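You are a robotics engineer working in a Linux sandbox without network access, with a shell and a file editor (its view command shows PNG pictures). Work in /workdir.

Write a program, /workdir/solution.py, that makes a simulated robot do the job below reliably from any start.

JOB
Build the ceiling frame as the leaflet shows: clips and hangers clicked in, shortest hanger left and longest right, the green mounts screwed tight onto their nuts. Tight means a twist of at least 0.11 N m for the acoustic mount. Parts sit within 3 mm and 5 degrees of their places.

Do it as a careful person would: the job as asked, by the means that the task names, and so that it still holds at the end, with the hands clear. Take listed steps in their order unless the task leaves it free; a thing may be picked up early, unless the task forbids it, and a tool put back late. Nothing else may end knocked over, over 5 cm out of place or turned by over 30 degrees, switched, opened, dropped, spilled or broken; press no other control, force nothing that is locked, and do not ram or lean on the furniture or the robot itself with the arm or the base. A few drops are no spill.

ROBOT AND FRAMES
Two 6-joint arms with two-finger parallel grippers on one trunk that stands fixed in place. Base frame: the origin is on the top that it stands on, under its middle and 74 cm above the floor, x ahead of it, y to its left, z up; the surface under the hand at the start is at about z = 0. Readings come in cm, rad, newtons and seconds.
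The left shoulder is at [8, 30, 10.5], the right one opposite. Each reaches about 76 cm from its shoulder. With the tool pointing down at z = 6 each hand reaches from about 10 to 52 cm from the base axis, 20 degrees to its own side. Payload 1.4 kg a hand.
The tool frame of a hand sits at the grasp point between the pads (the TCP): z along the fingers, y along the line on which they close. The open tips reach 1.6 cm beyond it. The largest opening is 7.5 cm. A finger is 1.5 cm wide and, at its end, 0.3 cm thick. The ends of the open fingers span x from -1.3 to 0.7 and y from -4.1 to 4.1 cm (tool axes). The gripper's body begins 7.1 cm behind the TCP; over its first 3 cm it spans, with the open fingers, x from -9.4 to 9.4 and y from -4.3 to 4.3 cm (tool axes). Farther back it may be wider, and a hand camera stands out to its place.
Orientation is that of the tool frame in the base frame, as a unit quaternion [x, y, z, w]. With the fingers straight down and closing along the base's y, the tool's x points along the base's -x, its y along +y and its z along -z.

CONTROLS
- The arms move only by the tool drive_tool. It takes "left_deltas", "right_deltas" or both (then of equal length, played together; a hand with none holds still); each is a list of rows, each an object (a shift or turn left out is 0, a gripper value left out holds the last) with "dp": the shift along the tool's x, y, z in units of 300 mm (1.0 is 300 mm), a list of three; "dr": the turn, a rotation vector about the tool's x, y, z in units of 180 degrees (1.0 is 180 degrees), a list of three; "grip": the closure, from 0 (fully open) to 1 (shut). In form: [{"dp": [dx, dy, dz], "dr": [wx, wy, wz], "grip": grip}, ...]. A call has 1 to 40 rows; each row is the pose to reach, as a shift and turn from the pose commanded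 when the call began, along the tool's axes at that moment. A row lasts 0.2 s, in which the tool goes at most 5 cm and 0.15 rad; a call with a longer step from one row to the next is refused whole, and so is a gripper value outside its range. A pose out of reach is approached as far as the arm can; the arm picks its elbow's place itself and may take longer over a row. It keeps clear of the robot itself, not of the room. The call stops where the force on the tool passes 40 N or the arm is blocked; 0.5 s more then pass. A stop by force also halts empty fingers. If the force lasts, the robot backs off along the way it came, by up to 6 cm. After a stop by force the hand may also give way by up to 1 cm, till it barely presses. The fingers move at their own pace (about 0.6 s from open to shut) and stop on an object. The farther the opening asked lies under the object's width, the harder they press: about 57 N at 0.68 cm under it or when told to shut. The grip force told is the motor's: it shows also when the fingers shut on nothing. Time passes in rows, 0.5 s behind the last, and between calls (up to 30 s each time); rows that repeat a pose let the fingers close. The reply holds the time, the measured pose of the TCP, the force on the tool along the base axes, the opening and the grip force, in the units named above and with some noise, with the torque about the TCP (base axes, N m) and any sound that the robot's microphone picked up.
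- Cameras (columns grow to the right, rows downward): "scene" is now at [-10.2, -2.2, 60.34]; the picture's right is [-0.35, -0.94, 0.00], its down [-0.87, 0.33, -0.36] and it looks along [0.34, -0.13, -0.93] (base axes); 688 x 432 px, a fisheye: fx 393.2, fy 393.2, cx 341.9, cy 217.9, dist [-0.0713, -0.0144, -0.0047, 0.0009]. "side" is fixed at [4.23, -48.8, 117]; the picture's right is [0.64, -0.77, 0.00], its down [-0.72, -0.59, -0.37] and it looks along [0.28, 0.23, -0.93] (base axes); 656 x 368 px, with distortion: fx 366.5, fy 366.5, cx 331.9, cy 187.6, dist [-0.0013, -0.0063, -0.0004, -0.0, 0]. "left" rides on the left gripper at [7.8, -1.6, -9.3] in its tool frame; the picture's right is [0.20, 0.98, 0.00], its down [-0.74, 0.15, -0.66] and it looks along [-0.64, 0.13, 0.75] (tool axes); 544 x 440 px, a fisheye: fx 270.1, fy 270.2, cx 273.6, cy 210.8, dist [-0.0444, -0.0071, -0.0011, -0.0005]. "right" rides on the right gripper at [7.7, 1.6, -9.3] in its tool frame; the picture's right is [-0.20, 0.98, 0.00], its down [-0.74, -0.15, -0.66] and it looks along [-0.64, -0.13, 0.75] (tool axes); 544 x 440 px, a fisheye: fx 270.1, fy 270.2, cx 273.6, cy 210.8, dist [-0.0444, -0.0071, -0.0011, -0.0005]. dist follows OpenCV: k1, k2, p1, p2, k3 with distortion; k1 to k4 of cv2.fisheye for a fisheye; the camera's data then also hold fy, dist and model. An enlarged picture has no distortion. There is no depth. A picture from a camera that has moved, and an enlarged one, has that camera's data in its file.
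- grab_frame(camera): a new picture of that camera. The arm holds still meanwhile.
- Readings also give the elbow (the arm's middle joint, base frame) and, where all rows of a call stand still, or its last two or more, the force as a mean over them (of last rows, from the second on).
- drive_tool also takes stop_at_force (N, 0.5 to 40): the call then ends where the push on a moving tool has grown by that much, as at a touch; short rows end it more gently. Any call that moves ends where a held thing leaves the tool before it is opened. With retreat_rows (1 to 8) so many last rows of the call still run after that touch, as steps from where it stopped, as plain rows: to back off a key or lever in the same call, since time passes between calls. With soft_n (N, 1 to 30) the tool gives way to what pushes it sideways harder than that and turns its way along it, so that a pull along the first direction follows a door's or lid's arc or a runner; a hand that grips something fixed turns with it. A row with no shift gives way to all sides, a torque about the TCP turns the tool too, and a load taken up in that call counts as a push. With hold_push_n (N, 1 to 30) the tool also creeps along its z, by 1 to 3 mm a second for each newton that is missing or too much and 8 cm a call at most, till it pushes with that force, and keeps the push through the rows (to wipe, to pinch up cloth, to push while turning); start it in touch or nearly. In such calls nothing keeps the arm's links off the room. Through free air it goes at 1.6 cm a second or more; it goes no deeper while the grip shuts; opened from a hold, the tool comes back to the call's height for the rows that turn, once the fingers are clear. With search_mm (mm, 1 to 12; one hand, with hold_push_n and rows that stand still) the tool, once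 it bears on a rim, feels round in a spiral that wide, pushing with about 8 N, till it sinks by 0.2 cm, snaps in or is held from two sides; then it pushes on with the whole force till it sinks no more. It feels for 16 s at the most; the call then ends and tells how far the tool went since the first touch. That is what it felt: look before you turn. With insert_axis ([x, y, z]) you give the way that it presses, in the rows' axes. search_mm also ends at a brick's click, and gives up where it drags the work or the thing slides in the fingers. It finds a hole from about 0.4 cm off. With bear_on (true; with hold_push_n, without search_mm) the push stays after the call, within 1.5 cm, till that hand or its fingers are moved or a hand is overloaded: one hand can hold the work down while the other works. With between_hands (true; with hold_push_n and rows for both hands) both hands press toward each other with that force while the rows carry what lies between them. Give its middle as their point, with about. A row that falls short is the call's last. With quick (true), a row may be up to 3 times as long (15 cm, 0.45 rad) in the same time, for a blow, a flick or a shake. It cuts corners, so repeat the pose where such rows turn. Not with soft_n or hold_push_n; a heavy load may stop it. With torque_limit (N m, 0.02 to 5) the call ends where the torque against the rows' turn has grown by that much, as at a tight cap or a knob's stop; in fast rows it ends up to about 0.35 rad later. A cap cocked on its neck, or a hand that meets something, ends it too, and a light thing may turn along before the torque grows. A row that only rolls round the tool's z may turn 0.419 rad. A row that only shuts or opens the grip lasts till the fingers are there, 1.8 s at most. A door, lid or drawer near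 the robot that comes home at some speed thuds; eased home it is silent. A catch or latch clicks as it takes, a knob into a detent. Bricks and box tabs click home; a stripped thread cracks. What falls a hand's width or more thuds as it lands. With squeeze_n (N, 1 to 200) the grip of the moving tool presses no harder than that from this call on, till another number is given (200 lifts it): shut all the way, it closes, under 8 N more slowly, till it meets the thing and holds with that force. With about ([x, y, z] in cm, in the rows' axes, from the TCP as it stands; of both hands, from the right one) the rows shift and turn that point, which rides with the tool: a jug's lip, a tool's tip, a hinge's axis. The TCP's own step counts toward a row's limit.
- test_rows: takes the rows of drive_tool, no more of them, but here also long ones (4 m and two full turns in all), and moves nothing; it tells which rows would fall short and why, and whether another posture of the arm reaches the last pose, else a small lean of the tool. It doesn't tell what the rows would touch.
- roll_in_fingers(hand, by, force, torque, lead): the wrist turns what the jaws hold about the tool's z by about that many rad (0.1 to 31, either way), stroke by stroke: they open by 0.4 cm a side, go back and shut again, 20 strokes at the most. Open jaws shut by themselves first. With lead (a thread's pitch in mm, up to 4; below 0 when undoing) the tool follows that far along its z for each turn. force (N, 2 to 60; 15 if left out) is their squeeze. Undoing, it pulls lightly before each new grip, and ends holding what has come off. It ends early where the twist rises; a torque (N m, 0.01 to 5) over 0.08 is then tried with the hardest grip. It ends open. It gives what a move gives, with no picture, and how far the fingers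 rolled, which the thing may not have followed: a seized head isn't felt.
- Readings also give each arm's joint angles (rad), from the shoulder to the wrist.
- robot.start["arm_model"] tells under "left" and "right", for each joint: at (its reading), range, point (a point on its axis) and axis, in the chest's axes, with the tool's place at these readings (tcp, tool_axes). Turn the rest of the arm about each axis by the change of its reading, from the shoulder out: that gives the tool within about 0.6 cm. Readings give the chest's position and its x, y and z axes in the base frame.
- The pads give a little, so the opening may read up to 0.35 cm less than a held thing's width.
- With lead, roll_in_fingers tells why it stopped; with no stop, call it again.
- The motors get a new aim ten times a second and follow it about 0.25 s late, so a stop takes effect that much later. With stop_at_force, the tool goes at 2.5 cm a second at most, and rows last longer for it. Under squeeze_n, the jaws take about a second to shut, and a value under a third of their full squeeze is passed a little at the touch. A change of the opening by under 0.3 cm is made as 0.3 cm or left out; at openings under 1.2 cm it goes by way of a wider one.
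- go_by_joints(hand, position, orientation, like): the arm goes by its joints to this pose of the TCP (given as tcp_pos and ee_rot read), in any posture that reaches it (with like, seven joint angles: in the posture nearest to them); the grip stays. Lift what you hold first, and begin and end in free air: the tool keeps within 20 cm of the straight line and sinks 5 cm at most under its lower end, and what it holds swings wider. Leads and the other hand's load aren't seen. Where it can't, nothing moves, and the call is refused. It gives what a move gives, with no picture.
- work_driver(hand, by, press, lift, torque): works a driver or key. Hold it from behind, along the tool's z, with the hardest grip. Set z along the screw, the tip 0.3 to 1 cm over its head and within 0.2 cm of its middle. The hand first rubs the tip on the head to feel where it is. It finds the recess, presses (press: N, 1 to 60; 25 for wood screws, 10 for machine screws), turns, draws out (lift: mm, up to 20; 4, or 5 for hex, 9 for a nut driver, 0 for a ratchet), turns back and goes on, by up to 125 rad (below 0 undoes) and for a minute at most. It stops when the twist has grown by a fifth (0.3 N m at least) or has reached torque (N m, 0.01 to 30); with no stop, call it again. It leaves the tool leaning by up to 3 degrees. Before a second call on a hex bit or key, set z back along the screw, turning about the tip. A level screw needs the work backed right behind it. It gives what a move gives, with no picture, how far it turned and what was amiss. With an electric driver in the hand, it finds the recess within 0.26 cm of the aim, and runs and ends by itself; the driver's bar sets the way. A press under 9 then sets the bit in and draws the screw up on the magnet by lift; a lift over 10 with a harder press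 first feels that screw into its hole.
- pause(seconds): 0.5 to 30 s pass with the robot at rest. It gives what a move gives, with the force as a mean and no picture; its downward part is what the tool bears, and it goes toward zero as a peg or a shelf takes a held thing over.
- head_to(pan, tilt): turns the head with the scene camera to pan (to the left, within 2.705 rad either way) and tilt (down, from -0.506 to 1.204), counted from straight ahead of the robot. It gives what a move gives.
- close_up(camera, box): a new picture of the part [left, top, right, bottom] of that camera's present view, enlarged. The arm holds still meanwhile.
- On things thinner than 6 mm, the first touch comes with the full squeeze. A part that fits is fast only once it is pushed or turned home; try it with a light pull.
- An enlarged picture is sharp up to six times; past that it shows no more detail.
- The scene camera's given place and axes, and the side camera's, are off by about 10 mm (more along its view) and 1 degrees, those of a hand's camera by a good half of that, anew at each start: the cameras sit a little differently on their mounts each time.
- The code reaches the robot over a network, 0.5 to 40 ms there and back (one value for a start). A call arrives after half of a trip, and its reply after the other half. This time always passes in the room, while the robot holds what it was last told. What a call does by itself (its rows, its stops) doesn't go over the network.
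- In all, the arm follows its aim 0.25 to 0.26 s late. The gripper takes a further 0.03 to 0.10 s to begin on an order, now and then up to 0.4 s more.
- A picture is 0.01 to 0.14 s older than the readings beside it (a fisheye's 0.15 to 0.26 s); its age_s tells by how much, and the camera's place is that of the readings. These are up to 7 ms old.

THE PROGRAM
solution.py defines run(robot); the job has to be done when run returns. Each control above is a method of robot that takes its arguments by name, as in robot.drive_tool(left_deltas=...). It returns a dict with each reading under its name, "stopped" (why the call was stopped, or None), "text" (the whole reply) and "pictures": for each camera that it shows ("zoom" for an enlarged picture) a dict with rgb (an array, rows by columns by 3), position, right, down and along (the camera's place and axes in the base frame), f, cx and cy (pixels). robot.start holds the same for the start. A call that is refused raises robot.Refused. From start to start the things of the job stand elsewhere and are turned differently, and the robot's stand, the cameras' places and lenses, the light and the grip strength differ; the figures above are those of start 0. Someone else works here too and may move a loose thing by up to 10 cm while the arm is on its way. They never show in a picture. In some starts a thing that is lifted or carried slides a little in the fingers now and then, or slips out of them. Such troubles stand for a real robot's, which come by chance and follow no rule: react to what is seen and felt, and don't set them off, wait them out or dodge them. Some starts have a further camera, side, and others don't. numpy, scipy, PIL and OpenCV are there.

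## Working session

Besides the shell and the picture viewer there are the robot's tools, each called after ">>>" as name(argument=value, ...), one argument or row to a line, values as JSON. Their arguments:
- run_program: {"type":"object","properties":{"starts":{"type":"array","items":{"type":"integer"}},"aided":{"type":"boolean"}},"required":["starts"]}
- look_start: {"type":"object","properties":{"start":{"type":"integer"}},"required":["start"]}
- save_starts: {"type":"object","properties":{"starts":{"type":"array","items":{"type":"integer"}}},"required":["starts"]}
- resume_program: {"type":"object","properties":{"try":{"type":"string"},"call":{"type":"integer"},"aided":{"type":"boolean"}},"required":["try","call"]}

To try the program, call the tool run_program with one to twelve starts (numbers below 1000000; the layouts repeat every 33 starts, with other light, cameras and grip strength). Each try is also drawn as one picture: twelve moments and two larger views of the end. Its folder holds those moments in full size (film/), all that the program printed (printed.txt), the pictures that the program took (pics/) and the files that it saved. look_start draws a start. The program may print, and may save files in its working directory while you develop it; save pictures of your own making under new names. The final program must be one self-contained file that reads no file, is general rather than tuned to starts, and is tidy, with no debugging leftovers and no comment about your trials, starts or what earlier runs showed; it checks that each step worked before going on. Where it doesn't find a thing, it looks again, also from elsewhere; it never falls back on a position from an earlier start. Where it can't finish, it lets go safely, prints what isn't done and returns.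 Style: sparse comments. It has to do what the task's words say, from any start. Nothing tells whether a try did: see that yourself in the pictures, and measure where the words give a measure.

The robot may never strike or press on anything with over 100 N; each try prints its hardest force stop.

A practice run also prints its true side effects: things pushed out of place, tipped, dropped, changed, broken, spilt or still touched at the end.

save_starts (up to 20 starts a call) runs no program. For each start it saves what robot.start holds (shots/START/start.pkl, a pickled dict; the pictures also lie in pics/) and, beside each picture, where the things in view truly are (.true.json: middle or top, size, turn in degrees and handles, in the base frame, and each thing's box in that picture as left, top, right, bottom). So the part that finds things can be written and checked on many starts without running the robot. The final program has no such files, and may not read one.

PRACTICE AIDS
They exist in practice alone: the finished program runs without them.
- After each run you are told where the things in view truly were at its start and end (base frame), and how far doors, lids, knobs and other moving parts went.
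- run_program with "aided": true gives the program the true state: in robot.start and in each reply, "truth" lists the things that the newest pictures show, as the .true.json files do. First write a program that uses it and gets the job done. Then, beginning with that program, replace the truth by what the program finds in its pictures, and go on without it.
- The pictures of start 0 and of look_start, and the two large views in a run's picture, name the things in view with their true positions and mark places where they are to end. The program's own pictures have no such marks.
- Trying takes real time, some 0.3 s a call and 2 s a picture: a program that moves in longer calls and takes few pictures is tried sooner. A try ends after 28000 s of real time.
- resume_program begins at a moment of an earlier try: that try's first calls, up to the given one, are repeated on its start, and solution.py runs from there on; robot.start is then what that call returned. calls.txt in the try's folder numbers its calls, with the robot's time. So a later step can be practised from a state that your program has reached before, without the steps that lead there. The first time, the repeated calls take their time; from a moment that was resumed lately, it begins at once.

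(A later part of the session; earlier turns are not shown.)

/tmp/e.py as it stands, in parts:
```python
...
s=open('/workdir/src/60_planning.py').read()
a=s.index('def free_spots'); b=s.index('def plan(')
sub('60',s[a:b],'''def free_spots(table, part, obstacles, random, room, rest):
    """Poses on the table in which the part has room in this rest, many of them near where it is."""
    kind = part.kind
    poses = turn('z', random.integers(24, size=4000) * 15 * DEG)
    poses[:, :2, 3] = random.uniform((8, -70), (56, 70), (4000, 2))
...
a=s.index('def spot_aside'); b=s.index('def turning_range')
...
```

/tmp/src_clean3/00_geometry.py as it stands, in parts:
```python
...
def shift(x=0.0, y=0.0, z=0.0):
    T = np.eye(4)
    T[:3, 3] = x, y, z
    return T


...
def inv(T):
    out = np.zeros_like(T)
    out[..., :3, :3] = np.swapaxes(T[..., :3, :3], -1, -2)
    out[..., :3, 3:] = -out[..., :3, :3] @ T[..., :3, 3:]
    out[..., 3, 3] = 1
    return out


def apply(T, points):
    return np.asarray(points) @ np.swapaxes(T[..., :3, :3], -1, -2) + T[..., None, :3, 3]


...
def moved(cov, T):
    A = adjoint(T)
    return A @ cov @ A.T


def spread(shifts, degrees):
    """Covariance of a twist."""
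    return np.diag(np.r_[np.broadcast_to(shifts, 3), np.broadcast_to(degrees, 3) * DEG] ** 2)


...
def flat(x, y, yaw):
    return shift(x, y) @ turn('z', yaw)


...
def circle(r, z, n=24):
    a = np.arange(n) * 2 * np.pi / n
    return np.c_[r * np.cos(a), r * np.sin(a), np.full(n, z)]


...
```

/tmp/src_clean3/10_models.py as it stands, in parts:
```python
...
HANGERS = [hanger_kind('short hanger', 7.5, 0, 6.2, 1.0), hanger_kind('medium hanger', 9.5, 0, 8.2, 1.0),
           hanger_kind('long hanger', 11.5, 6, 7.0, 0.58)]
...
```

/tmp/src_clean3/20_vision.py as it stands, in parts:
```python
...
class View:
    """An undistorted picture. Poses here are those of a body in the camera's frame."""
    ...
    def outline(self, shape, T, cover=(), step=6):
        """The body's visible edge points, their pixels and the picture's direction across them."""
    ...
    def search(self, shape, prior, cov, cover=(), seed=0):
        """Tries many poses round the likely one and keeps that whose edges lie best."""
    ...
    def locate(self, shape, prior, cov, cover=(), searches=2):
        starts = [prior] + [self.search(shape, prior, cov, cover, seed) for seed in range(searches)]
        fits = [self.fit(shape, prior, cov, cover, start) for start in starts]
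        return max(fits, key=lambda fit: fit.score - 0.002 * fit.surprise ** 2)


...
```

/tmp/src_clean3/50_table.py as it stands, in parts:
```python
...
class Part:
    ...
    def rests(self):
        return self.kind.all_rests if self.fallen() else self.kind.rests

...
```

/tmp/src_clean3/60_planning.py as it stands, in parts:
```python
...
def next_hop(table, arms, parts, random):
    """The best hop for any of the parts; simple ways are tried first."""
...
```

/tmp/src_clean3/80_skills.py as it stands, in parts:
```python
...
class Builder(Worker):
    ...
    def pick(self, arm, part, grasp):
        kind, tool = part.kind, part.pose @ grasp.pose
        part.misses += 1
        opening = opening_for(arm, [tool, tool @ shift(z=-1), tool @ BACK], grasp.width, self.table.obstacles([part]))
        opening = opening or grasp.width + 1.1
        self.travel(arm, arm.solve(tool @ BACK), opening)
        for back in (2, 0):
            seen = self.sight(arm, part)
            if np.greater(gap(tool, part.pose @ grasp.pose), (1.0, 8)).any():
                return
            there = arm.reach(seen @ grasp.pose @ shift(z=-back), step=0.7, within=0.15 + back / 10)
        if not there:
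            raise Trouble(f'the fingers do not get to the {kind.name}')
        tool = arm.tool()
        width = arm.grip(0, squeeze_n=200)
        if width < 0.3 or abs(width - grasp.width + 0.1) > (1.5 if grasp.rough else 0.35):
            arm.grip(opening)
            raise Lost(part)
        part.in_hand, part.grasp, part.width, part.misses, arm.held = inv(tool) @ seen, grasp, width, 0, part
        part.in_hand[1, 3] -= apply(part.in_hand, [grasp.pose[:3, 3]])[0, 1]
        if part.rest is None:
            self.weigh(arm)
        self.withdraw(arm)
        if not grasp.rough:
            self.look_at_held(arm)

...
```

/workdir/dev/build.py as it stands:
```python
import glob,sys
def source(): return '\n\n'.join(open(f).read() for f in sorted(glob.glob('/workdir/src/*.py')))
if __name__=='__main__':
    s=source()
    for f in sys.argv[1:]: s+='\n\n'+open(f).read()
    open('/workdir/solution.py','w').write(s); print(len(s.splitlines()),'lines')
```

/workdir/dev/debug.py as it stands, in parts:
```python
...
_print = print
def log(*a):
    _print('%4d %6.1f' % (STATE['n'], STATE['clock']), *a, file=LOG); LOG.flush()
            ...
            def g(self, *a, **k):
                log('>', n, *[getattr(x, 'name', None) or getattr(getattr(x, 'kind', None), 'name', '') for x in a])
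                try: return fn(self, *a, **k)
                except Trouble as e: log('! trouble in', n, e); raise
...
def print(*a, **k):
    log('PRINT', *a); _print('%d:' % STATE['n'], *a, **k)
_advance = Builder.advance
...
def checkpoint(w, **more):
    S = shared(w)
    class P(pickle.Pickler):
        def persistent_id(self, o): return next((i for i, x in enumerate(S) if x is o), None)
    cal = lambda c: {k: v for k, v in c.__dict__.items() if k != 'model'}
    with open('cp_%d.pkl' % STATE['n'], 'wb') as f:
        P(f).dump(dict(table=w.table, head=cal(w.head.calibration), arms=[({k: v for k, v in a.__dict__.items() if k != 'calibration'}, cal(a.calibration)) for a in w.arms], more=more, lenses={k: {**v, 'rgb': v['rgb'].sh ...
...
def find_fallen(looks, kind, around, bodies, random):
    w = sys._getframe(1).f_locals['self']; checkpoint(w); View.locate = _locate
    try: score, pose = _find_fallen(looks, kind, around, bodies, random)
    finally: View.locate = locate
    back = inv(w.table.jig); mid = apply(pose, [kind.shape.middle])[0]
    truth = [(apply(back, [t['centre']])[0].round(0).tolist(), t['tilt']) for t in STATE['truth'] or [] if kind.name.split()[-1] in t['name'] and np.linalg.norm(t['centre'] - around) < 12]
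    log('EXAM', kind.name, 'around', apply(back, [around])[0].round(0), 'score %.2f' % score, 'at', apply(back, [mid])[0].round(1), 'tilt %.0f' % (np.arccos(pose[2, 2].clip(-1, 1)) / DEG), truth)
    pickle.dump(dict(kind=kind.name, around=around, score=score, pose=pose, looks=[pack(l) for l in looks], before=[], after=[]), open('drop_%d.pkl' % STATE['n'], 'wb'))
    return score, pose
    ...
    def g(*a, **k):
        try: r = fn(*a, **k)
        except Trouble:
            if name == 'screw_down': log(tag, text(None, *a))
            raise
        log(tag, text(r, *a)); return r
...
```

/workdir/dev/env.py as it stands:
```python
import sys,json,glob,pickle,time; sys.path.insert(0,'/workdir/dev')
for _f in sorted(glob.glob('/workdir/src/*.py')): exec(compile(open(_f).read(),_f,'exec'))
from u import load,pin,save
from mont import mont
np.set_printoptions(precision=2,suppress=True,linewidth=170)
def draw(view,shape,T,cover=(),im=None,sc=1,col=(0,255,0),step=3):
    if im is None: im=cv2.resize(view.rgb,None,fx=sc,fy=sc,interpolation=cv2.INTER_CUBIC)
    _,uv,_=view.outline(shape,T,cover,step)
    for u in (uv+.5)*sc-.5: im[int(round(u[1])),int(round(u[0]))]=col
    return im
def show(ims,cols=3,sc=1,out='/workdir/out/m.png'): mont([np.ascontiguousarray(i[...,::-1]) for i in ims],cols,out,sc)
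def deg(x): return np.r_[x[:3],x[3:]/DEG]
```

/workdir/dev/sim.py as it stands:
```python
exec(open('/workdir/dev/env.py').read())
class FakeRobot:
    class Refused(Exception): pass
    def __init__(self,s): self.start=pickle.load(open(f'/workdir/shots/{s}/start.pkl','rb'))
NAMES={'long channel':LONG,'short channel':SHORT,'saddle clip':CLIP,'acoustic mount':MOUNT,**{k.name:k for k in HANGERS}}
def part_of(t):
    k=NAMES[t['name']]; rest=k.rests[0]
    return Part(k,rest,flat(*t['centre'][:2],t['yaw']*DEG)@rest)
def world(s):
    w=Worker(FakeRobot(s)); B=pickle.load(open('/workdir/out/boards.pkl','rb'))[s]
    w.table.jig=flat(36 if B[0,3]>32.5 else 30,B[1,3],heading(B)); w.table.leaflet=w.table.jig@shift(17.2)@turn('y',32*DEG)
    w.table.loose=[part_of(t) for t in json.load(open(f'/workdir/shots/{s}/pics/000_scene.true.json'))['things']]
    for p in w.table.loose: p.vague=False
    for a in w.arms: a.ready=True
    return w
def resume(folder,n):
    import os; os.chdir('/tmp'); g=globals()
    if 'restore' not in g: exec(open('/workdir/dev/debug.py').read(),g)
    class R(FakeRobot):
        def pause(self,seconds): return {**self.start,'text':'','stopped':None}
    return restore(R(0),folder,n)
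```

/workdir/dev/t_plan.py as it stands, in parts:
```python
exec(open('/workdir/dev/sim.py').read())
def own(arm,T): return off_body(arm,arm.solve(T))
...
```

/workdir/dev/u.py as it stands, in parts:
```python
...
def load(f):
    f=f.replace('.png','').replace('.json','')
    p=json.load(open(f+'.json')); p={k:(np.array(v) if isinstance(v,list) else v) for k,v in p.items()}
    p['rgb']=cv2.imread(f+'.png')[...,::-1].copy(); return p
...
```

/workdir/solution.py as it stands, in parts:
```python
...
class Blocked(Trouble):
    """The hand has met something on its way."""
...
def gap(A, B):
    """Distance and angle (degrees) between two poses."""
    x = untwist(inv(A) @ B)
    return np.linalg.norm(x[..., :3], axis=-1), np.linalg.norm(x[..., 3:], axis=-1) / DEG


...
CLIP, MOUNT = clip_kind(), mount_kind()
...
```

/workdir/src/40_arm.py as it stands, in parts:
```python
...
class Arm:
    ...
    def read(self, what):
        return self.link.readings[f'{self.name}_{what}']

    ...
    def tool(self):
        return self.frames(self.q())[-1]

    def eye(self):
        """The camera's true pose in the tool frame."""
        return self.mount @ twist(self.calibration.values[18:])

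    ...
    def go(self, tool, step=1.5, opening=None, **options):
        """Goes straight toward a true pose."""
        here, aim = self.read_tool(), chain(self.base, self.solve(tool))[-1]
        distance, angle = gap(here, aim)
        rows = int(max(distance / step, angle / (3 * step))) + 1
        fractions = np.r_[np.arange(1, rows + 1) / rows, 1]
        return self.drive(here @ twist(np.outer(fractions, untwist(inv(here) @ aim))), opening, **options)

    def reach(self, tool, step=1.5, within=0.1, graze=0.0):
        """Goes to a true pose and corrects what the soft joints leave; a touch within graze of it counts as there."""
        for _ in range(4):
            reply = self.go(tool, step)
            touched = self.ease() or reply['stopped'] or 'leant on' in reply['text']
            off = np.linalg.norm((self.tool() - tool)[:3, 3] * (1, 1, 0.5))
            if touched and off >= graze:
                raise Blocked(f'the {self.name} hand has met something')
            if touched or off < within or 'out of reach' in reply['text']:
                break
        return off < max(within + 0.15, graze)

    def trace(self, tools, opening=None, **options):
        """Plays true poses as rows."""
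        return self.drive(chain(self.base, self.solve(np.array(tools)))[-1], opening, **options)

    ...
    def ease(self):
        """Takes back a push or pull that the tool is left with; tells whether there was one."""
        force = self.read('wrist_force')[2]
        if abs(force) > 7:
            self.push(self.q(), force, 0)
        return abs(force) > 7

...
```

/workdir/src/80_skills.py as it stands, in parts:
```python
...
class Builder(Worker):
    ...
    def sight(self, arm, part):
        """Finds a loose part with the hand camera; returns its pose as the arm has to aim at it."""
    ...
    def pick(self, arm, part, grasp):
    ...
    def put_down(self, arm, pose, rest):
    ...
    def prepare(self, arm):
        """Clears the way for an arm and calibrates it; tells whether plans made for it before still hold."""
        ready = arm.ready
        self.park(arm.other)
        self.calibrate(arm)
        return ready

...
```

View /workdir/out/m.png

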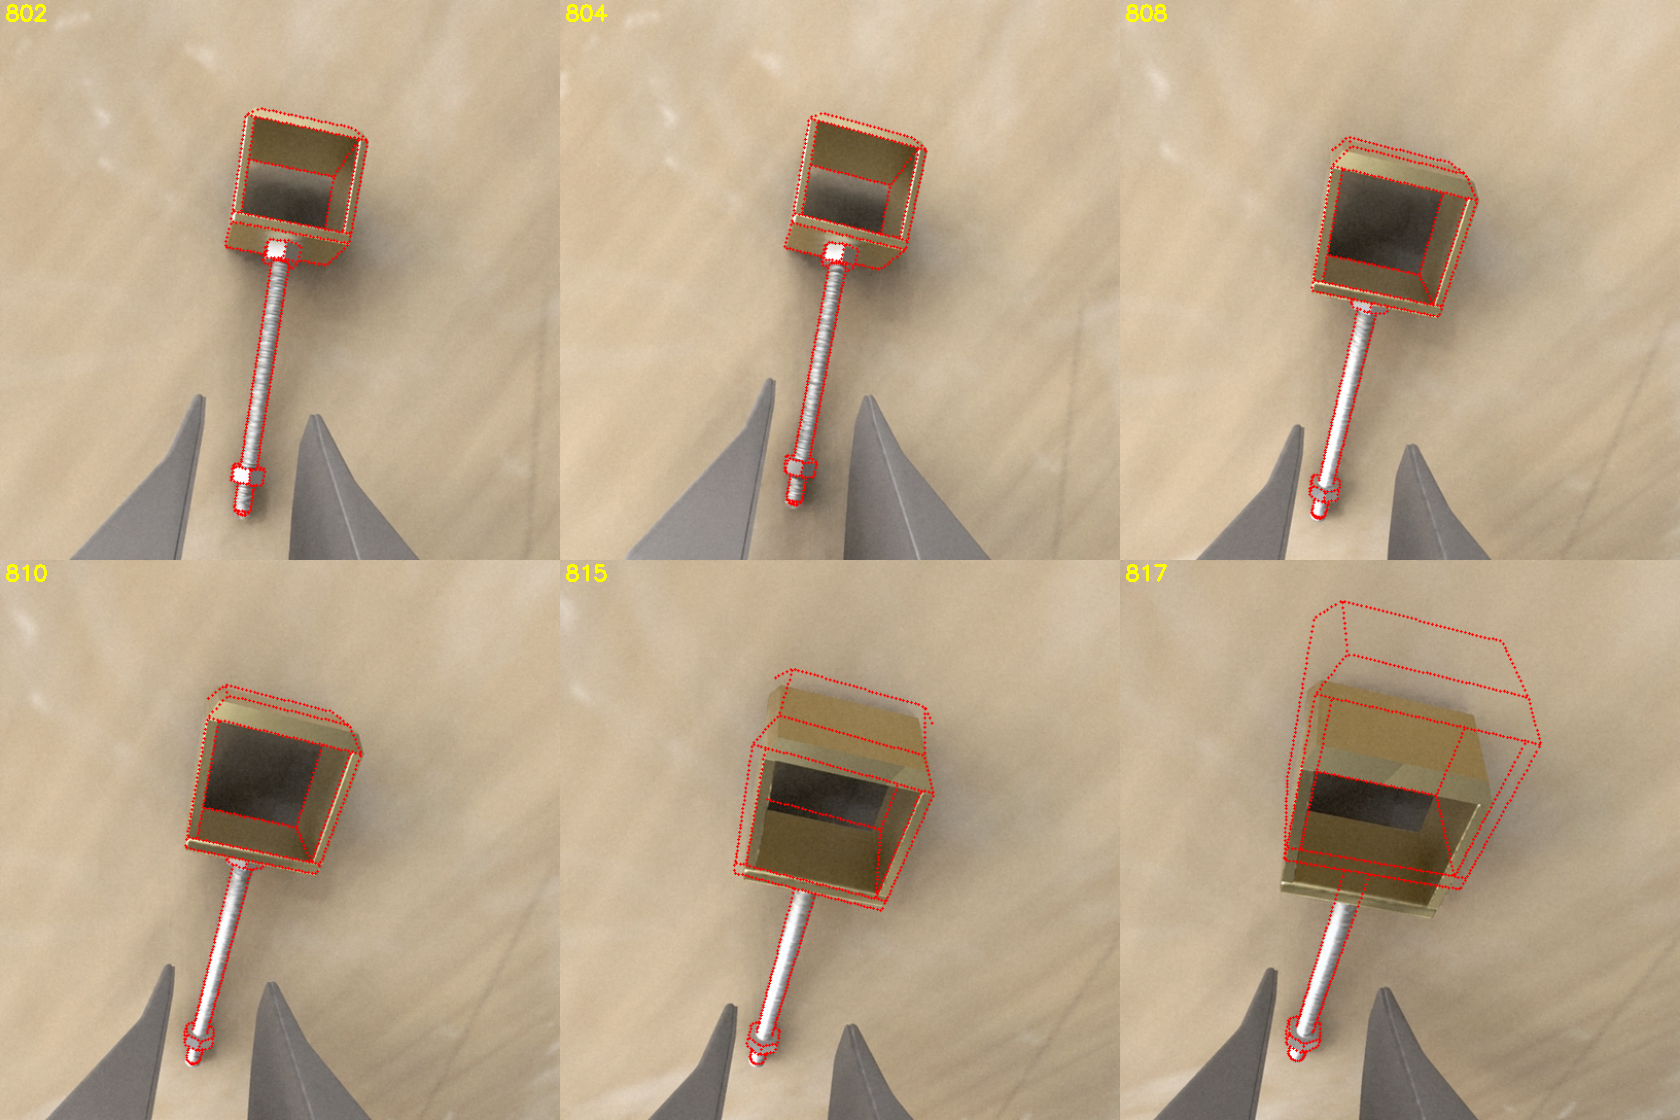

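```bash
cd /workdir; ls runs/063_start575/pics/000*json; cat > /tmp/t575.py <<'E'
exec(open('/workdir/dev/sim.py').read())
P='/workdir/runs/063_start575/pics/'
def view(n):
    d=json.load(open(P+'%03d_zoom.json'%n)); d['rgb']=cv2.imread(P+'%03d_zoom.png'%n)[...,::-1].copy(); return View(d)
K=HANGERS[2]; ims=[]
# nominal mount
d=json.load(open(P+'000_left.json')); print({k:d[k] for k in d if k!='rgb'})
c=np.array([7.8,-1.6,-9.3]); M=np.eye(4); M[:3,0]=[0.20,0.98,0]; M[:3,1]=[-0.74,0.15,-0.66]; M[:3,2]=[-0.64,0.13,0.75]
u,_,vt=np.linalg.svd(M[:3,:3]); M[:3,:3]=u@vt; M[:3,3]=c
pose=None
for n in (802,804,808,810,815,817,824,826,831,833):
    v=view(n); best=None
    # the tool as read: from the camera's given pose and the zoom's turn
    pose=flat(*(np.array([31.65,28.6])+np.array([27.4-31.65,36.1-28.6])*(5.75-1.5)/8.7),0)
    h=np.arctan2(36.1-28.6,27.4-31.65)
    for hh in (h,h+np.pi):
        T=flat(pose[0,3],pose[1,3],hh)@K.rests[0]
        if T[1,2]>0: break
    T=shift(z=-0.5)@T
    f=v.locate(K.shape,inv(v.given)@T,moved(spread((0.6,0.6,0.6),(2,2,4)),inv(K.rests[0])),(),8)
    W=v.given@f.pose
    print(n,'score %.2f'%f.score,'axis pts',apply(W,[(0,0,1.5),(0,0,7),(0,0,10.2)]).round(2).tolist(),'x axis z %.2f y axis z %.2f z axis z %.2f'%tuple(W[2,:3]), 'cam',v.given[:3,3],'size',v.rgb.shape,v.f,v.centre)
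    im=(255*(v.rgb[...,::-1]/255)**.75).astype('u1').copy()
    for u in v.outline(K.shape,f.pose,(),3)[1]: cv2.circle(im,tuple(map(int,u)),1,(0,0,255),-1)
    im=cv2.resize(im,(560,560)); cv2.putText(im,str(n),(5,20),0,.7,(0,255,255),2); ims.append(im)
cv2.imwrite('/workdir/out/m.png',np.vstack([np.hstack(ims[:3]),np.hstack(ims[3:6])]))
E
time python3 /tmp/t575.py; python3 - <<'E'
import glob,re,numpy as np
# read TCP height at the grasp of the lying long hanger in earlier runs
for f in sorted(glob.glob('/workdir/runs/05*/log.txt')):
    L=open(f).read().split('\n')
    for i,l in enumerate(L):
        if '> pick' in l and 'long hanger' in l:
            hop=[x for x in L[max(i-12,0):i] if 'HOP' in x][-1:]
            if hop and ' 0.6' in hop[0].split(' w ')[-1][:4].rjust(5) or hop and ' w 0.6' in hop[0]:
                j=next((k for k in range(i,min(i+60,len(L))) if 'squeeze_n' in L[k]),None)
                if j:
                    x=[y for y in L[i:j] if ' . drive' in y][-1]; m=re.search(r'\[([^\]]*)\] F \[([^\]]*)\]',x)
                    print(f.split('/')[3],re.search(r'lean \d+',hop[0])[0],m[1].split()[-1],m[2].split()[-1],end=' | ')
E
```

```text
runs/063_start575/pics/000_left.json
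runs/063_start575/pics/000_right.json
runs/063_start575/pics/000_scene.json
runs/063_start575/pics/000_side.json
{'position': [31.94, 28.08, 21.14], 'right': [-0.2055, 0.9786, -0.0024], 'down': [0.7457, 0.1582, 0.6473], 'along': [0.6339, 0.1311, -0.7623], 'f': 270.1, 'cx': 273.6, 'cy': 210.8, 'fy': 270.2, 'dist': [-0.0444, -0.0071, -0.0011, -0.0005], 'model': 'fisheye', 'age_s': 0.229}
802 score 0.57 axis pts [[31.68, 28.64, 0.94], [28.98, 33.38, 0.24], [27.4, 36.14, -0.16]] x axis z -0.99 y axis z -0.01 z axis z -0.13 cam [29.24 37.04 17.07] size (544, 544, 3) 514.5 [228.  481.3]
804 score 0.58 axis pts [[31.61, 28.49, 0.96], [28.95, 33.25, 0.28], [27.4, 36.02, -0.11]] x axis z -0.99 y axis z -0.01 z axis z -0.12 cam [29.59 36.22 15.17] size (544, 544, 3) 436.8 [233.3 450.7]
808 score 0.54 axis pts [[31.22, 28.81, 0.3], [28.64, 33.64, -0.3], [27.15, 36.44, -0.65]] x axis z -0.99 y axis z -0.00 z axis z -0.11 cam [33.59 28.93 15.61] size (544, 544, 3) 503.7 [206.5 508.8]
810 score 0.54 axis pts [[31.12, 28.88, 0.17], [28.55, 33.7, -0.45], [27.05, 36.5, -0.81]] x axis z -0.99 y axis z -0.00 z axis z -0.11 cam [33.51 28.84 13.51] size (544, 544, 3) 453.9 [194.6 479.2]
815 score 0.50 axis pts [[30.82, 29.07, 0.09], [28.24, 33.89, -0.56], [26.74, 36.69, -0.94]] x axis z -0.99 y axis z 0.01 z axis z -0.12 cam [35.1  25.83 13.25] size (544, 544, 3) 533.8 [201.5 532.8]
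817 score 0.47 axis pts [[30.85, 29.26, 0.16], [28.25, 34.06, -0.53], [26.74, 36.85, -0.94]] x axis z -0.99 y axis z 0.01 z axis z -0.13 cam [34.97 26.12 10.87] size (544, 544, 3) 501.3 [180.5 491.9]
824 score 0.58 axis pts [[31.5, 28.68, 0.7], [28.88, 33.47, -0.02], [27.36, 36.25, -0.43]] x axis z -0.99 y axis z -0.01 z axis z -0.13 cam [31.16 33.45 17.4 ] size (544, 544, 3) 511.3 [221.5 498.3]
826 score 0.59 axis pts [[31.46, 28.61, 0.66], [28.85, 33.39, -0.08], [27.33, 36.18, -0.5]] x axis z -0.99 y axis z -0.01 z axis z -0.13 cam [31.49 32.6  14.87] size (544, 544, 3) 424.0 [213.6 456.5]
831 score 0.58 axis pts [[31.63, 28.64, 0.9], [28.95, 33.39, 0.17], [27.39, 36.15, -0.25]] x axis z -0.99 y axis z -0.01 z axis z -0.13 cam [28.99 37.18 17.25] size (544, 544, 3) 516.3 [233.8 492. ]
833 score 0.56 axis pts [[31.6, 28.49, 1.0], [28.95, 33.26, 0.31], [27.4, 36.03, -0.09]] x axis z -0.99 y axis z -0.01 z axis z -0.13 cam [29.46 36.15 15.12] size (544, 544, 3) 433.6 [233.6 445. ]
050_start100 lean 4 2.08 1.7 | 050_start100 lean 36 1.68 1.2 | 050_start103 lean 36 1.77 1.9 | 050_start106 lean 36 1.59 2.6 | 050_start109 lean 36 2.22 2.8 | 050_start112 lean 36 1.48 5.5 | 050_start115 lean 36 2.28 3.5 | 050_start118 lean 36 1.98 4.8 | 050_start121 lean 36 1.26 2.3 | 050_start124 lean 36 2.15 3.2 | 050_start127 lean 4 2.12 0.3 | 050_start127 lean 36 2.04 0.9 | 050_start130 lean 36 2.16 2.5 | 050_start130 lean 39 2.52 0.7 | 050_start134 lean 36 2.49 1.6 | 051_start201 lean 28 2.68 3.4 | 051_start204 lean 36 2.04 1.7 | 051_start210 lean 36 2.13 -0.6 | 051_start213 lean 36 2. 0.6 | 051_start213 lean 2 5.15 0.7 | 051_start213 lean 4 1.69 1. | 051_start213 lean 36 2.36 1.4 | 051_start216 lean 36 2.54 2.9 | 051_start219 lean 44 2.28 1.9 | 051_start219 lean 44 2.32 -0.4 | 051_start219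 lean 44 2.32 -0.4 | 051_start219 lean 36 1.64 2.2 | 051_start222 lean 4 2.77 -0.3 | 051_start222 lean 36 1.71 1.7 | 051_start225 lean 28 1.87 3. | 051_start228 lean 36 2.04 0.6 | 051_start228 lean 36 1.47 0.4 | 051_start228 lean 19 1.93 -0.9 | 051_start233 lean 36 2.51 2.5 | 051_start236 lean 20 2.14 0.1 | 051_start236 lean 36 2.42 2.4 | 053_start341 lean 28 2.38 1.2 | 053_start400 lean 36 1.81 3.5 | 053_start403 lean 36 1.85 2.4 | 053_start406 lean 36 2.24 3. | 053_start409 lean 36 1.46 5.5 | 053_start412 lean 36 2.32 2.2 | 053_start415 lean 36 2. 3.8 | 053_start418 lean 36 2.14 1.8 | 053_start421 lean 36 1.24 2. | 053_start424 lean 4 2. 2.3 | 053_start424 lean 36 2.05 0.5 | 053_start427 lean 28 1.75 2.8 | 
real	0m6.735s
user	0m6.941s
sys	0m0.108s
```

```bash
cd /workdir; cp /tmp/src_clean3/*.py src/; python3 - <<'E'
p='/workdir/src/40_arm.py'; s=open(p).read()
old=s[s.index("    def reach(self"):s.index("    def trace(self")]
new='''    def reach(self, tool, step=1.5, within=0.1, graze=0.0):
        """Goes to a true pose, correcting for the soft joints; tells whether it got there or touched within graze."""
        for _ in range(4):
            reply = self.go(tool, step)
            touched = self.ease()
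            off = np.linalg.norm((self.tool() - tool)[:3, 3] * (1, 1, 0.5))
            if touched and off >= graze or reply['stopped'] or 'leant on' in reply['text']:
                raise Blocked(f'the {self.name} hand has met something')
            if touched or off < within or 'out of reach' in reply['text']:
                break
        return touched or off < within + 0.15

'''
open(p,'w').write(s.replace(old,new))
p='/workdir/src/80_skills.py'; s=open(p).read()
old='''        for back in (2, 0):
            seen = self.sight(arm, part)
            if np.greater(gap(tool, part.pose @ grasp.pose), (1.0, 8)).any():
                return
            there = arm.reach(seen @ grasp.pose @ shift(z=-back), step=0.7, within=0.15 + back / 10)
'''
new='''        # Fingertips that go nearly down to the table may touch it short of their aim
        low = (tool @ shift(z=1.6))[2, 3] < 1
        for back, within, graze in ((2, 0.35, 0), (0, 0.15, 0.6 * low)):
            seen = self.sight(arm, part)
            if np.greater(gap(tool, part.pose @ grasp.pose), (1.0, 8)).any():
                return
            there = arm.reach(seen @ grasp.pose @ shift(z=-back), 0.7, within, graze)
'''
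assert old in s
open(p,'w').write(s.replace(old,new))
E
cat > /tmp/cut575.py <<'E'
_reach = Arm.reach
def reach(self, tool, step=1.5, within=0.1, graze=0.0):
    try: r = _reach(self, tool, step, within, graze)
    finally:
        if graze: log('GRAZE', (self.tool() - tool)[:3, 3])
    return r
Arm.reach = reach
def advance(self):
    checkpoint(self)
    if len(self.table.fitted) >= 14 or STATE['n'] > 1100: raise KeyboardInterrupt
    _advance(self)
Builder.advance = advance
_run2 = run
def run(robot):
    if robot.start['clock'] > 100:
        _print(robot.start['text'][:1800]); robot.pause(seconds=0.5); return
    try: _run2(robot)
    except KeyboardInterrupt: _print('cut short')
E
python3 dev/build.py dev/debug.py /tmp/cut575.py; python3 -c "import ast;ast.parse(open('/workdir/solution.py').read())"; python3 - <<'E'
exec(open('/workdir/dev/env.py').read())
for K in HANGERS+[LONG,CLIP,MOUNT]:
    z=np.array([(K.rests[0]@g.pose@shift(z=1.6))[2,3] for g in K.grasps]); print(K.name,np.unique(z.round(1)))
E
```

```text
2396 lines
short hanger [0.9 1.  1.1 1.2 1.3 1.4 1.5 1.6 1.7 1.8 1.9]
medium hanger [0.9 1.  1.1 1.2 1.3 1.4 1.5 1.6 1.7 1.8 1.9]
long hanger [0.2 0.3 0.4 0.5 0.6 0.7 0.8 0.9 1.  1.2 1.3 1.5 1.6 2.  2.1]
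long channel [0.7 0.8 0.9 1.  1.1 1.2]
clip [1.6 1.7 1.8 2.  2.1 2.3 2.4 2.5 2.6]
mount [1.9 2.  2.1 2.2 2.3]
```

>>> run_program(
  starts=[575],
)

```text
start 575: the program ran to its end; ended at 1075 s after 799 calls; force stops 0; side effects: none; picture: runs/065_start575/film.png
truly, at the start (base frame, cm): long channel middle [31.4, -30.5, 0.9], turned 4.0 degrees; long channel middle [47.7, -38.7, 0.9], turned 177.0 degrees; short channel middle [16.2, 14.5, 0.9], turned -175.0 degrees; short channel middle [34.5, 22.4, 0.9], turned 0.0 degrees; short channel middle [28.3, 30.8, 0.9], turned 3.0 degrees; saddle clip middle [18.2, -47.8, 1.6], turned -111.0 degrees; saddle clip middle [26.4, -52.0, 1.6], turned 93.0 degrees; saddle clip middle [26.3, -42.9, 1.6], turned -3.0 degrees; saddle clip middle [28.3, -63.3, 1.6], turned -11.0 degrees; saddle clip middle [55.0, -50.9, 1.6], turned 103.0 degrees; saddle clip middle [41.0, -61.8, 1.6], turned 8.0 degrees; short hanger middle [35.8, 39.8, 1.3], turned 88.0 degrees; medium hanger middle [33.6, 48.9, 1.3], turned 153.0 degrees; long hanger middle [17.4, 42.6, 1.0], turned -124.0 degrees; acoustic mount middle [50.0, 16.2, 1.5], turned -94.0 degrees; acoustic mount middle [56.9, 19.8, 1.5], turned -29.0 degrees
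truly, at the end (base frame, cm): long channel middle [28.7, -7.0, 2.1], turned 90.0 degrees; long channel middle [43.1, -6.9, 2.1], turned -90.0 degrees; short channel middle [35.9, -17.4, 3.9], turned 180.0 degrees; short channel middle [36.0, 3.5, 3.9], turned 0.0 degrees; short channel middle [36.0, -7.0, 3.9], turned -180.0 degrees; saddle clip middle [28.7, -17.5, 3.5], turned -90.0 degrees; saddle clip middle [28.7, -7.0, 3.5], turned 90.0 degrees; saddle clip middle [43.1, -17.4, 3.5], turned 90.0 degrees; saddle clip middle [28.7, 3.5, 3.5], turned 90.0 degrees; saddle clip middle [43.1, 3.6, 3.5], turned -89.0 degrees; saddle clip middle [43.1, -6.9, 3.5], turned 90.0 degrees; short hanger middle [36.0, 3.5, 7.0], turned -180.0 degrees; medium hanger middle [36.0, -7.0, 8.0], turned -1.0 degrees; long hanger middle [35.9, -17.4, 9.0], turned 0.0 degrees; acoustic mount middle [50.0, 16.2, 1.5], turned -94.0 degrees; acoustic mount middle [56.9, 19.8, 1.5], turned -29.0 degrees
324: Setback: the clip is gone
real 1303 s, cpu 159 s
cut short
```

>>> resume_program(
  try="063_start560",
  call=490,
)

```text
start 560: the program ran to its end; ended at 670 s after 1 calls; force stops 0; side effects: cf clip5 on the floor; picture: runs/066_start560/film.png
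truly, at the start (base frame, cm): long channel middle [34.2, -30.2, 0.9], turned -1.0 degrees; long channel middle [36.5, -38.5, 0.9], turned 1.0 degrees; short channel middle [21.3, 14.9, 0.9], turned 179.0 degrees; short channel middle [38.2, 24.3, 0.9], turned 4.0 degrees; short channel middle [28.2, 36.3, 0.9], turned 0.0 degrees; saddle clip middle [22.9, -48.3, 1.6], turned -82.0 degrees; saddle clip middle [16.0, -62.2, 1.6], turned 166.0 degrees; saddle clip middle [30.3, -46.8, 1.6], turned -91.0 degrees; saddle clip middle [25.0, -58.2, 1.6], turned -47.0 degrees; saddle clip middle [47.9, -48.9, 1.6], turned -124.0 degrees; saddle clip middle [56.2, -60.8, 1.6], turned -171.0 degrees; short hanger middle [35.6, 44.6, 1.3], turned 179.0 degrees; medium hanger middle [47.5, 41.0, 1.3], turned 81.0 degrees; long hanger middle [19.6, 46.2, 1.0], turned 53.0 degrees; acoustic mount middle [57.5, 18.6, 1.5], turned -48.0 degrees; acoustic mount middle [56.3, 27.2, 1.5], turned -121.0 degrees
truly, at the end (base frame, cm): long channel middle [43.1, -6.9, 2.1], turned 90.0 degrees; long channel middle [28.8, -7.1, 2.1], turned 90.0 degrees; short channel middle [36.1, -17.5, 3.9], turned -180.0 degrees; short channel middle [36.0, -7.0, 3.9], turned 0.0 degrees; short channel middle [36.0, 3.5, 3.9], turned 0.0 degrees; saddle clip middle [28.7, -17.6, 3.5], turned -90.0 degrees; saddle clip middle [43.1, -17.4, 3.5], turned -89.0 degrees; saddle clip middle [28.8, -7.1, 3.5], turned -90.0 degrees; saddle clip middle [28.8, 3.4, 3.5], turned 91.0 degrees; saddle clip middle [43.1, -6.9, 3.5], turned -89.0 degrees; saddle clip middle [30.5, 91.6, -71.1], turned -103.0 degrees; short hanger middle [35.6, 44.6, 1.3], turned -179.0 degrees; medium hanger middle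 [47.5, 41.0, 1.3], turned 81.0 degrees; long hanger middle [19.6, 46.2, 1.0], turned 53.0 degrees; acoustic mount middle [57.5, 18.6, 1.5], turned -48.0 degrees; acoustic mount middle [56.3, 27.2, 1.5], turned -121.0 degrees
clock: 669.5
left_tcp_pos: [18.67, 49.47, 13.43]
left_ee_rot: [-0.474, 0.864, 0.077, 0.149]
left_wrist_force: [-0.1, 0.3, 0.1]
left_wrist_torque: [-0.01, 0.0, 0.01]
left_grip_width: 5.64
left_finger_force: 0.1
left_joint angles: [-0.998, -0.298, 0.0, 2.037, 1.065, 1.566, 0.005]
left_elbow: [2.9, 25.19, 35.72]
right_tcp_pos: [31.09, 19.67, 9.0]
right_ee_rot: [-0.195, 0.878, 0.154, 0.41]
right_wrist_force: [-0.8, -1.9, -0.2]
right_wrist_torque: [0.03, 0.08, 0.01]
right_grip_width: 0.0
right_finger_force: 39.4
right_joint angles: [1.203, 0.579, 0.0, 1.421, 0.337, 2.049, 0.559]
right_elbow: [11.92, -14.59, 32.58]
right joints allow a turn about the tool's z of: [1.396, -2.618]
chest position: [0.01, 0.02, 10.5]
chest axes: [[1.0, 0.0, 0.0], [0.0, 1.0, 0.0], [0.0, 0.0, 1.0]]
head pan, tilt: [-0.579, 0.764]
heard: thud
stopped in row 31 (right hand): the held thing left the tool; the commanded pose is now the measured one
```

```bash
cd /workdir; python3 dev/build.py; grep -n "GRAZE\|> pick\|PRINT" runs/065_start575/log.txt | cut -c1-120 | tail -32; n=$(grep -n "> pick.*long hanger" runs/065_start575/log.txt | head -1 | cut -d: -f1); sed -n "$((n-2)),\$p" runs/065_start575/log.txt | grep -v "^ *[0-9]* *[0-9.]* *fit.*frame" | cut -c1-170 | head -60
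```

```text
2243 lines
287: 166  216.3 > pick right long channel 
313: 171  224.8 GRAZE [ 0.04  0.01 -0.07]
339: 190  255.2 > pick left short channel 
365: 195  263.7 GRAZE [ 0.07 -0.01  0.05]
409: 228  300.1 > pick right short channel 
437: 235  313.0 GRAZE [ 0.1   0.02 -0.09]
470: 259  342.5 > pick left short channel 
496: 264  350.7 GRAZE [-0.03 -0.11 -0.06]
517: 280  376.8 > pick right short channel 
546: 288  390.2 GRAZE [ 0.01 -0.05 -0.11]
593: 322  428.6 > pick right clip 
598: 324  430.6 PRINT Setback: the clip is gone
621: 342  462.9 > pick right clip 
666: 377  507.3 > pick right clip 
717: 416  556.8 > pick right clip 
764: 453  603.6 > pick right clip 
817: 494  656.8 > pick right clip 
867: 532  705.3 > pick right clip 
894: 553  735.4 > pick left clip 
946: 593  791.8 > pick left short hanger 
956: 600  799.6 GRAZE [ 0.01 -0.07 -0.  ]
979: 619  819.6 > pick left short hanger 
987: 624  824.9 GRAZE [ 0.04 -0.01  0.03]
1006: 639  843.6 > pick left short hanger 
1047: 670  884.0 > pick left medium hanger 
1052: 672  888.0 > pick left medium hanger 
1060: 677  893.5 GRAZE [-0.02  0.06  0.02]
1080: 693  920.7 > pick right medium hanger 
1120: 724  966.2 > pick left long hanger 
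1145: 743  991.8 > pick left long hanger 
1154: 749 1003.0 GRAZE [ 0.14 -0.    0.09]
1174: 765 1030.2 > pick right long hanger 
 721  960.6 HOP long hanger left [17.5 42.5  1.1] lean 0 to [27.7 43.7  3.1] lean 0 w 3.4 rough spot cost 14.5
 722  965.1  . drive r 15  [ 18.46 -49.5   13.68] F [ 1.1 -1.7  0.3] M [0.01 0.03 0.01] w 1.98 0.0 
 724  966.2 > pick left long hanger 
 725  967.5  . drive l 4  [19.29 46.52  7.28] F [0.  0.3 0. ] M [-0.03 -0.01  0.02] w 5.59 0.1 
 726  967.5  fit left pic 726 long hanger s 0.59 0.67 n 255 p 31 sur 1.4 [ 0.02  0.45  0.15  0.84  0.5  -0.18]
 726  967.5  fit left pic 726 long hanger s 0.60 0.67 n 255 p 31 sur 1.1 [ 0.02  0.45  0.15  0.84  0.49 -0.22]
 727  969.4  . drive l 5  [19.78 45.65  4.8 ] F [-0.3  0.   1.3] M [-0.01  0.04 -0.01] w 5.59 0.0 
 728  969.4  fit left pic 728 long hanger s 0.59 0.68 n 244 p 30 sur 1.0 [-0.1   0.06 -0.05  0.02  0.84 -0.27]
 728  969.4  fit left pic 728 long hanger s 0.59 0.68 n 244 p 30 sur 1.0 [-0.1   0.06 -0.05  0.02  0.84 -0.28]
 729  971.1  . drive l 4  [19.77 45.95  2.88] F [1.7 0.7 0.2] M [0.   0.02 0.  ] w 5.59 0.0 
 730  972.8  . drive l 2 {'squeeze_n': 200} [19.71 46.    2.91] F [0.1 0.2 0.4] M [-0.01 -0.05 -0.01] w 3.32 51.0 
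 731  974.5  . drive l 6  [19.86 45.9   6.53] F [-0.8  1.  -2.4] M [ 0.04 -0.04  0.01] w 3.32 51.4 
 731  974.5 HOP long hanger left [17.8 42.2  1.1] lean 0 to [33.  23.1  3.1] lean 0 w 3.4 rough spot cost 12.4
 731  974.5 > put_down left  
 732  980.0  . drive l 20  [32.51 23.47  5.7 ] F [ 0.4 -0.2 -0.1] M [-0.01  0.06  0.04] w 3.32 51.0 
 733  981.2  . drive l 3  [32.5  23.33  3.77] F [-3.3  0.8 -0.8] M [ 0.02 -0.07  0.06] w 3.32 51.0 
 734  982.3  . drive l 3  [32.65 23.24  3.4 ] F [ 0.4 -0.2  0.1] M [ 0.01 -0.02 -0.01] w 3.32 50.9 
 735  983.2  . drive l 2  [32.66 23.25  3.12] F [-1.1  0.4  0.5] M [0.01 0.   0.  ] w 3.32 50.5 
 736  984.1  . drive l 2  [32.62 23.23  2.86] F [ 0.1  0.1 -0.6] M [-0.01  0.03 -0.01] w 3.32 50.6 
 737  985.0  . drive l 2  [32.69 23.19  2.61] F [ 0.4 -0.7  1.3] M [ 0.09  0.02 -0.04] w 3.32 51.1 
 738  986.0  . drive l 2  [32.7 23.2  2.6] F [ 0.7 -0.6  2.6] M [ 0.16  0.11 -0.01] w 3.32 50.9 
 739  986.9  . drive l 2  [32.73 23.21  2.51] F [0.2 0.1 5.4] M [-0.01  0.15  0.02] w 3.32 51.1 
 740  987.8  . drive l 2  [32.72 23.18  2.49] F [ 1.3 -0.5  7.1] M [ 0.01  0.12 -0.05] w 3.32 50.8 
 741  988.7  . drive l 2  [32.72 23.21  2.53] F [-0.6  0.   1.2] M [ 0.04  0.03 -0.04] w 3.32 50.7 
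 742  989.8  . drive l 2  [32.81 23.14  2.51] F [-0.6  0.1  0.9] M [ 0.03  0.02 -0.01] w 5.52 0.1 
 743  991.8  . drive l 7  [32.74 23.19  6.97] F [ 1.1  0.8 -1. ] M [-0.02 -0.03 -0.02] w 5.52 0.1 
 743  991.8 HOP long hanger left [32.2 26.9  1.1] lean 36 to [ 12.5 -10.8   7.6] lean 60 w 0.6 spot cost 7.9
 743  991.8 > pick left long hanger 
 744  998.4  . drive l 28  [30.79 31.37  5.56] F [-0.9 -0.8  0.3] M [ 0.08 -0.05 -0.02] w 2.82 0.0 
 745  998.4  fit left pic 745 long hanger s 0.59 0.64 n 275 p 37 sur 1.6 [ 0.3   0.21 -0.1  -0.41 -0.11  0.59]
 745  998.4  fit left pic 745 long hanger s 0.60 0.64 n 275 p 37 sur 1.5 [ 0.3   0.21 -0.1  -0.41 -0.11  0.59]
 746 1000.3  . drive l 5  [30.78 30.12  3.48] F [-0.4  0.3  0. ] M [0.03 0.   0.  ] w 2.82 0.1 
 747 1000.3  fit left pic 747 long hanger s 0.60 0.63 n 265 p 37 sur 0.9 [ 0.17  0.15 -0.1   0.56 -0.2   0.37]
 747 1000.3  fit left pic 747 long hanger s 0.60 0.63 n 265 p 37 sur 0.8 [ 0.17  0.15 -0.1   0.56 -0.19  0.36]
 748 1002.1  . drive l 4  [31.39 28.89  1.99] F [ 0.1 -0.1  2.3] M [0.07 0.05 0.02] w 2.82 0.0 
 749 1003.0  . drive l 2  [31.35 28.86  1.99] F [0.6 1.1 2.1] M [-0.02  0.05 -0.02] w 2.82 0.1 
 749 1003.0 GRAZE [ 0.14 -0.    0.09]
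 750 1004.1  . drive l 2 {'squeeze_n': 200} [31.46 28.72  2.23] F [0.3 0.8 3.2] M [ 0.14  0.03 -0.03] w 0.46 50.8 
 751 1005.8  . drive l 6  [31.21 28.67  5.53] F [ 0.2  0.1 -1.2] M [-0.02  0.   -0.02] w 0.46 50.9 
 752 1005.8  fit left pic 752 long hanger s 0.57 0.65 n 193 p 4 sur 1.1 [ 0.31 -0.02  0.17 -0.12 -0.61  0.28]
 752 1005.8 HOP long hanger left [32.1 26.6  1.1] lean 36 to [15.   9.1  7.6] lean 60 w 0.6 spot cost 7.3
 752 1005.8 > put_down left  
 753 1013.6  . drive l 31  [14.87 10.5  10.38] F [1.4 1.  0.3] M [ 0.02  0.03 -0.01] w 0.46 51.3 
 754 1013.6  fit left pic 754 long hanger s 0.70 0.66 n 207 p 10 sur 1.1 [-0.2  -0.05  0.07 -0.21 -0.16  0.38]
 755 1015.0  . drive l 3  [14.32  9.3   9.15] F [ 0.2  0.6 -0.4] M [-0.03  0.01 -0.02] w 0.46 51.2 
 756 1016.3  . drive l 4  [14.57  9.36  8.3 ] F [-0.3  0.2 -0.6] M [ 0.03 -0.03  0.01] w 0.46 50.8 
 757 1017.2  . drive l 2  [14.56  9.31  7.96] F [-0.5  0.2  0.7] M [-0.01 -0.01  0.  ] w 0.46 50.9 
 758 1018.1  . drive l 2  [14.59  9.28  7.73] F [-0.1  0.2  0.1] M [ 0.01  0.02 -0.01] w 0.46 51.4 
 759 1019.0  . drive l 2  [14.66  9.22  7.69] F [-0.6  0.7  2.3] M [0.07 0.03 0.02] w 0.46 51.0 
 760 1020.0  . drive l 2  [14.69  9.14  7.66] F [-0.2  0.9  4. ] M [0.17 0.06 0.02] w 0.46 50.9 
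 761 1020.9  . drive l 2  [14.72  9.04  7.66] F [0.1 1.9 5.3] M [0.14 0.1  0.03] w 0.46 50.7 
 762 1021.8  . drive l 2  [14.62  9.12  7.7 ] F [-0.7 -0.2 -1.1] M [-0.08 -0.04 -0.03] w 0.46 50.7 
 763 1022.9  . drive l 2  [14.64  9.13  7.7 ] F [-0.3  0.1 -1.1] M [-0.02 -0.01 -0.02] w 2.66 0.0 
 764 1024.7  . drive l 6  [15.66 12.59  9.73] F [-1.2 -1.1 -0.4] M [0.01 0.02 0.02] w 2.66 0.0 
 764 1024.7 HOP long hanger right [14.8  7.8  5.8] lean 12 to [ 36.6 -17.7  14.3] lean 12 w 1.0 PLACE cost 3.2
 765 1030.2  . drive l 25  [18.89 49.33 13.26] F [0.2 1.3 0.1] M [-0.03  0.02 -0.02] w 2.66 0.0 
 765 1030.2 > pick right long hanger 
 766 1035.0  . drive r 21  [13.68  7.22 15.54] F [-0.8 -4.1 -2.9] M [ 0.   -0.01 -0.01] w 3.19 0.1 
 767 1035.0  fit right pic 767 long hanger s 0.42 0.53 n 302 p 16 sur 1.9 [ 0.01 -0.28 -0.18 -0.44 -1.06 -0.17]
 767 1035.0  fit right pic 767 long hanger s 0.43 0.55 n 304 p 15 sur 1.5 [-0.01 -0.29 -0.18 -0.45 -0.55  0.12]
```

```bash
cd /workdir; python3 - <<'E'
import glob,re,numpy as np,collections
# how each slip during a carry was held, and how far from the hand the part was found again
tot=collections.Counter(); gone=collections.Counter(); far=collections.defaultdict(list)
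for f in sorted(glob.glob('/workdir/runs/0[456]*/log.txt')):
    L=open(f).read().split('\n'); hop=None; key=None
    for i,l in enumerate(L):
        if ' HOP ' in l and ' w ' in l: hop=l
        if '> pick' in l and hop:
            m=re.search(r'HOP (?:snatch )?(.*?) (left|right) .* w ([\d.]+)( rough)?',hop); key=(m[1].split()[-1],m[3],bool(m[4])); tot[key]+=1
        if 'held thing left' in l and key:
            p=np.array(re.search(r'\[([^\]]*)\] F',l)[1].split(),float); gone[key]+=1
            nxt=next((x for x in L[i:] if ' HOP ' in x and key[0] in x),None)
            if nxt:
                q=np.array(re.search(r'\[([^\]]*)\]',nxt)[1].split(),float); far[key].append(int(np.hypot(*(p-q)[:2])))
for k in sorted(tot): print(k,tot[k],gone[k],sorted(far[k]))
E
```

```text
Traceback (most recent call last):
  File "<stdin>", line 11, in <module>
TypeError: 'NoneType' object is not subscriptable
```

```bash
cd /workdir; python3 - <<'E'
import glob,re,numpy as np,collections
tot=collections.Counter(); gone=collections.Counter(); far=collections.defaultdict(list)
for f in sorted(glob.glob('/workdir/runs/0[456]*/log.txt')):
    L=open(f).read().split('\n'); hop=None; key=None
    for i,l in enumerate(L):
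        if ' HOP ' in l and ' w ' in l: hop=l
        if '> pick' in l and hop:
            m=re.search(r'HOP (?:snatch )?(.*?) (left|right) .* w ([\d.]+)( rough)?',hop)
            if m: key=(m[1].split()[-1],m[3],bool(m[4])); tot[key]+=1
        if 'held thing left' in l and key:
            p=np.array(re.search(r'\[([^\]]*)\] F',l)[1].split(),float); gone[key]+=1
            nxt=next((x for x in L[i:] if ' HOP ' in x and key[0] in x and '[' in x),None)
            if nxt:
                q=np.array(re.search(r'\[([^\]]*)\]',nxt)[1].split(),float); far[key].append(int(np.hypot(*(p-q)[:2])))
for k in sorted(tot): print(k,tot[k],gone[k],sorted(far[k]))
E
cat > /tmp/bias.py <<'E'
_reach = Arm.reach
def reach(self, tool, step=1.5, within=0.1, graze=0.0):
    try: r = _reach(self, tool, step, within, graze)
    finally:
        if graze: log('GRAZE', BIAS[0], (self.tool() - tool)[:3, 3])
    return r
Arm.reach = reach
BIAS, TODO = [0], [0.4, 0.6, 0.8]
_sight = Builder.sight
def sight(self, arm, part): return shift(z=-BIAS[0]) @ _sight(self, arm, part)
Builder.sight = sight
def advance(self):
    if not TODO or STATE['n'] > 380: raise KeyboardInterrupt
    part = next((p for p in self.table.loose if p.kind is HANGERS[2]), None)
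    if part is None or part.lost or part.misses > 4: return _advance(self)
    holder = next((a for a in self.arms if a.held), None)
    if holder and not part.grasp.rough:
        _print('held with bias', TODO.pop(0), 'width', part.width)
        return self.put_down(holder, part.pose, part.rest)
    hop = next_hop(self.table, self.arms, [part], self.random)
    if holder: self.put_down(holder, hop.pose, hop.rest)
    elif self.prepare(hop.arm):
        BIAS[0] = 0 if hop.grasp.rough else TODO[0]
        try: self.pick(hop.arm, hop.part, hop.grasp)
        except Trouble:
            hop.arm.failed.append(hop.part.pose @ hop.grasp.pose); raise
Builder.advance = advance
_run2 = run
def run(robot):
    try: _run2(robot)
    except KeyboardInterrupt: _print('cut short')
E
python3 dev/build.py dev/debug.py /tmp/bias.py
```

```text
2409 lines
Traceback (most recent call last):
  File "<stdin>", line 11, in <module>
TypeError: 'NoneType' object is not subscriptable
```

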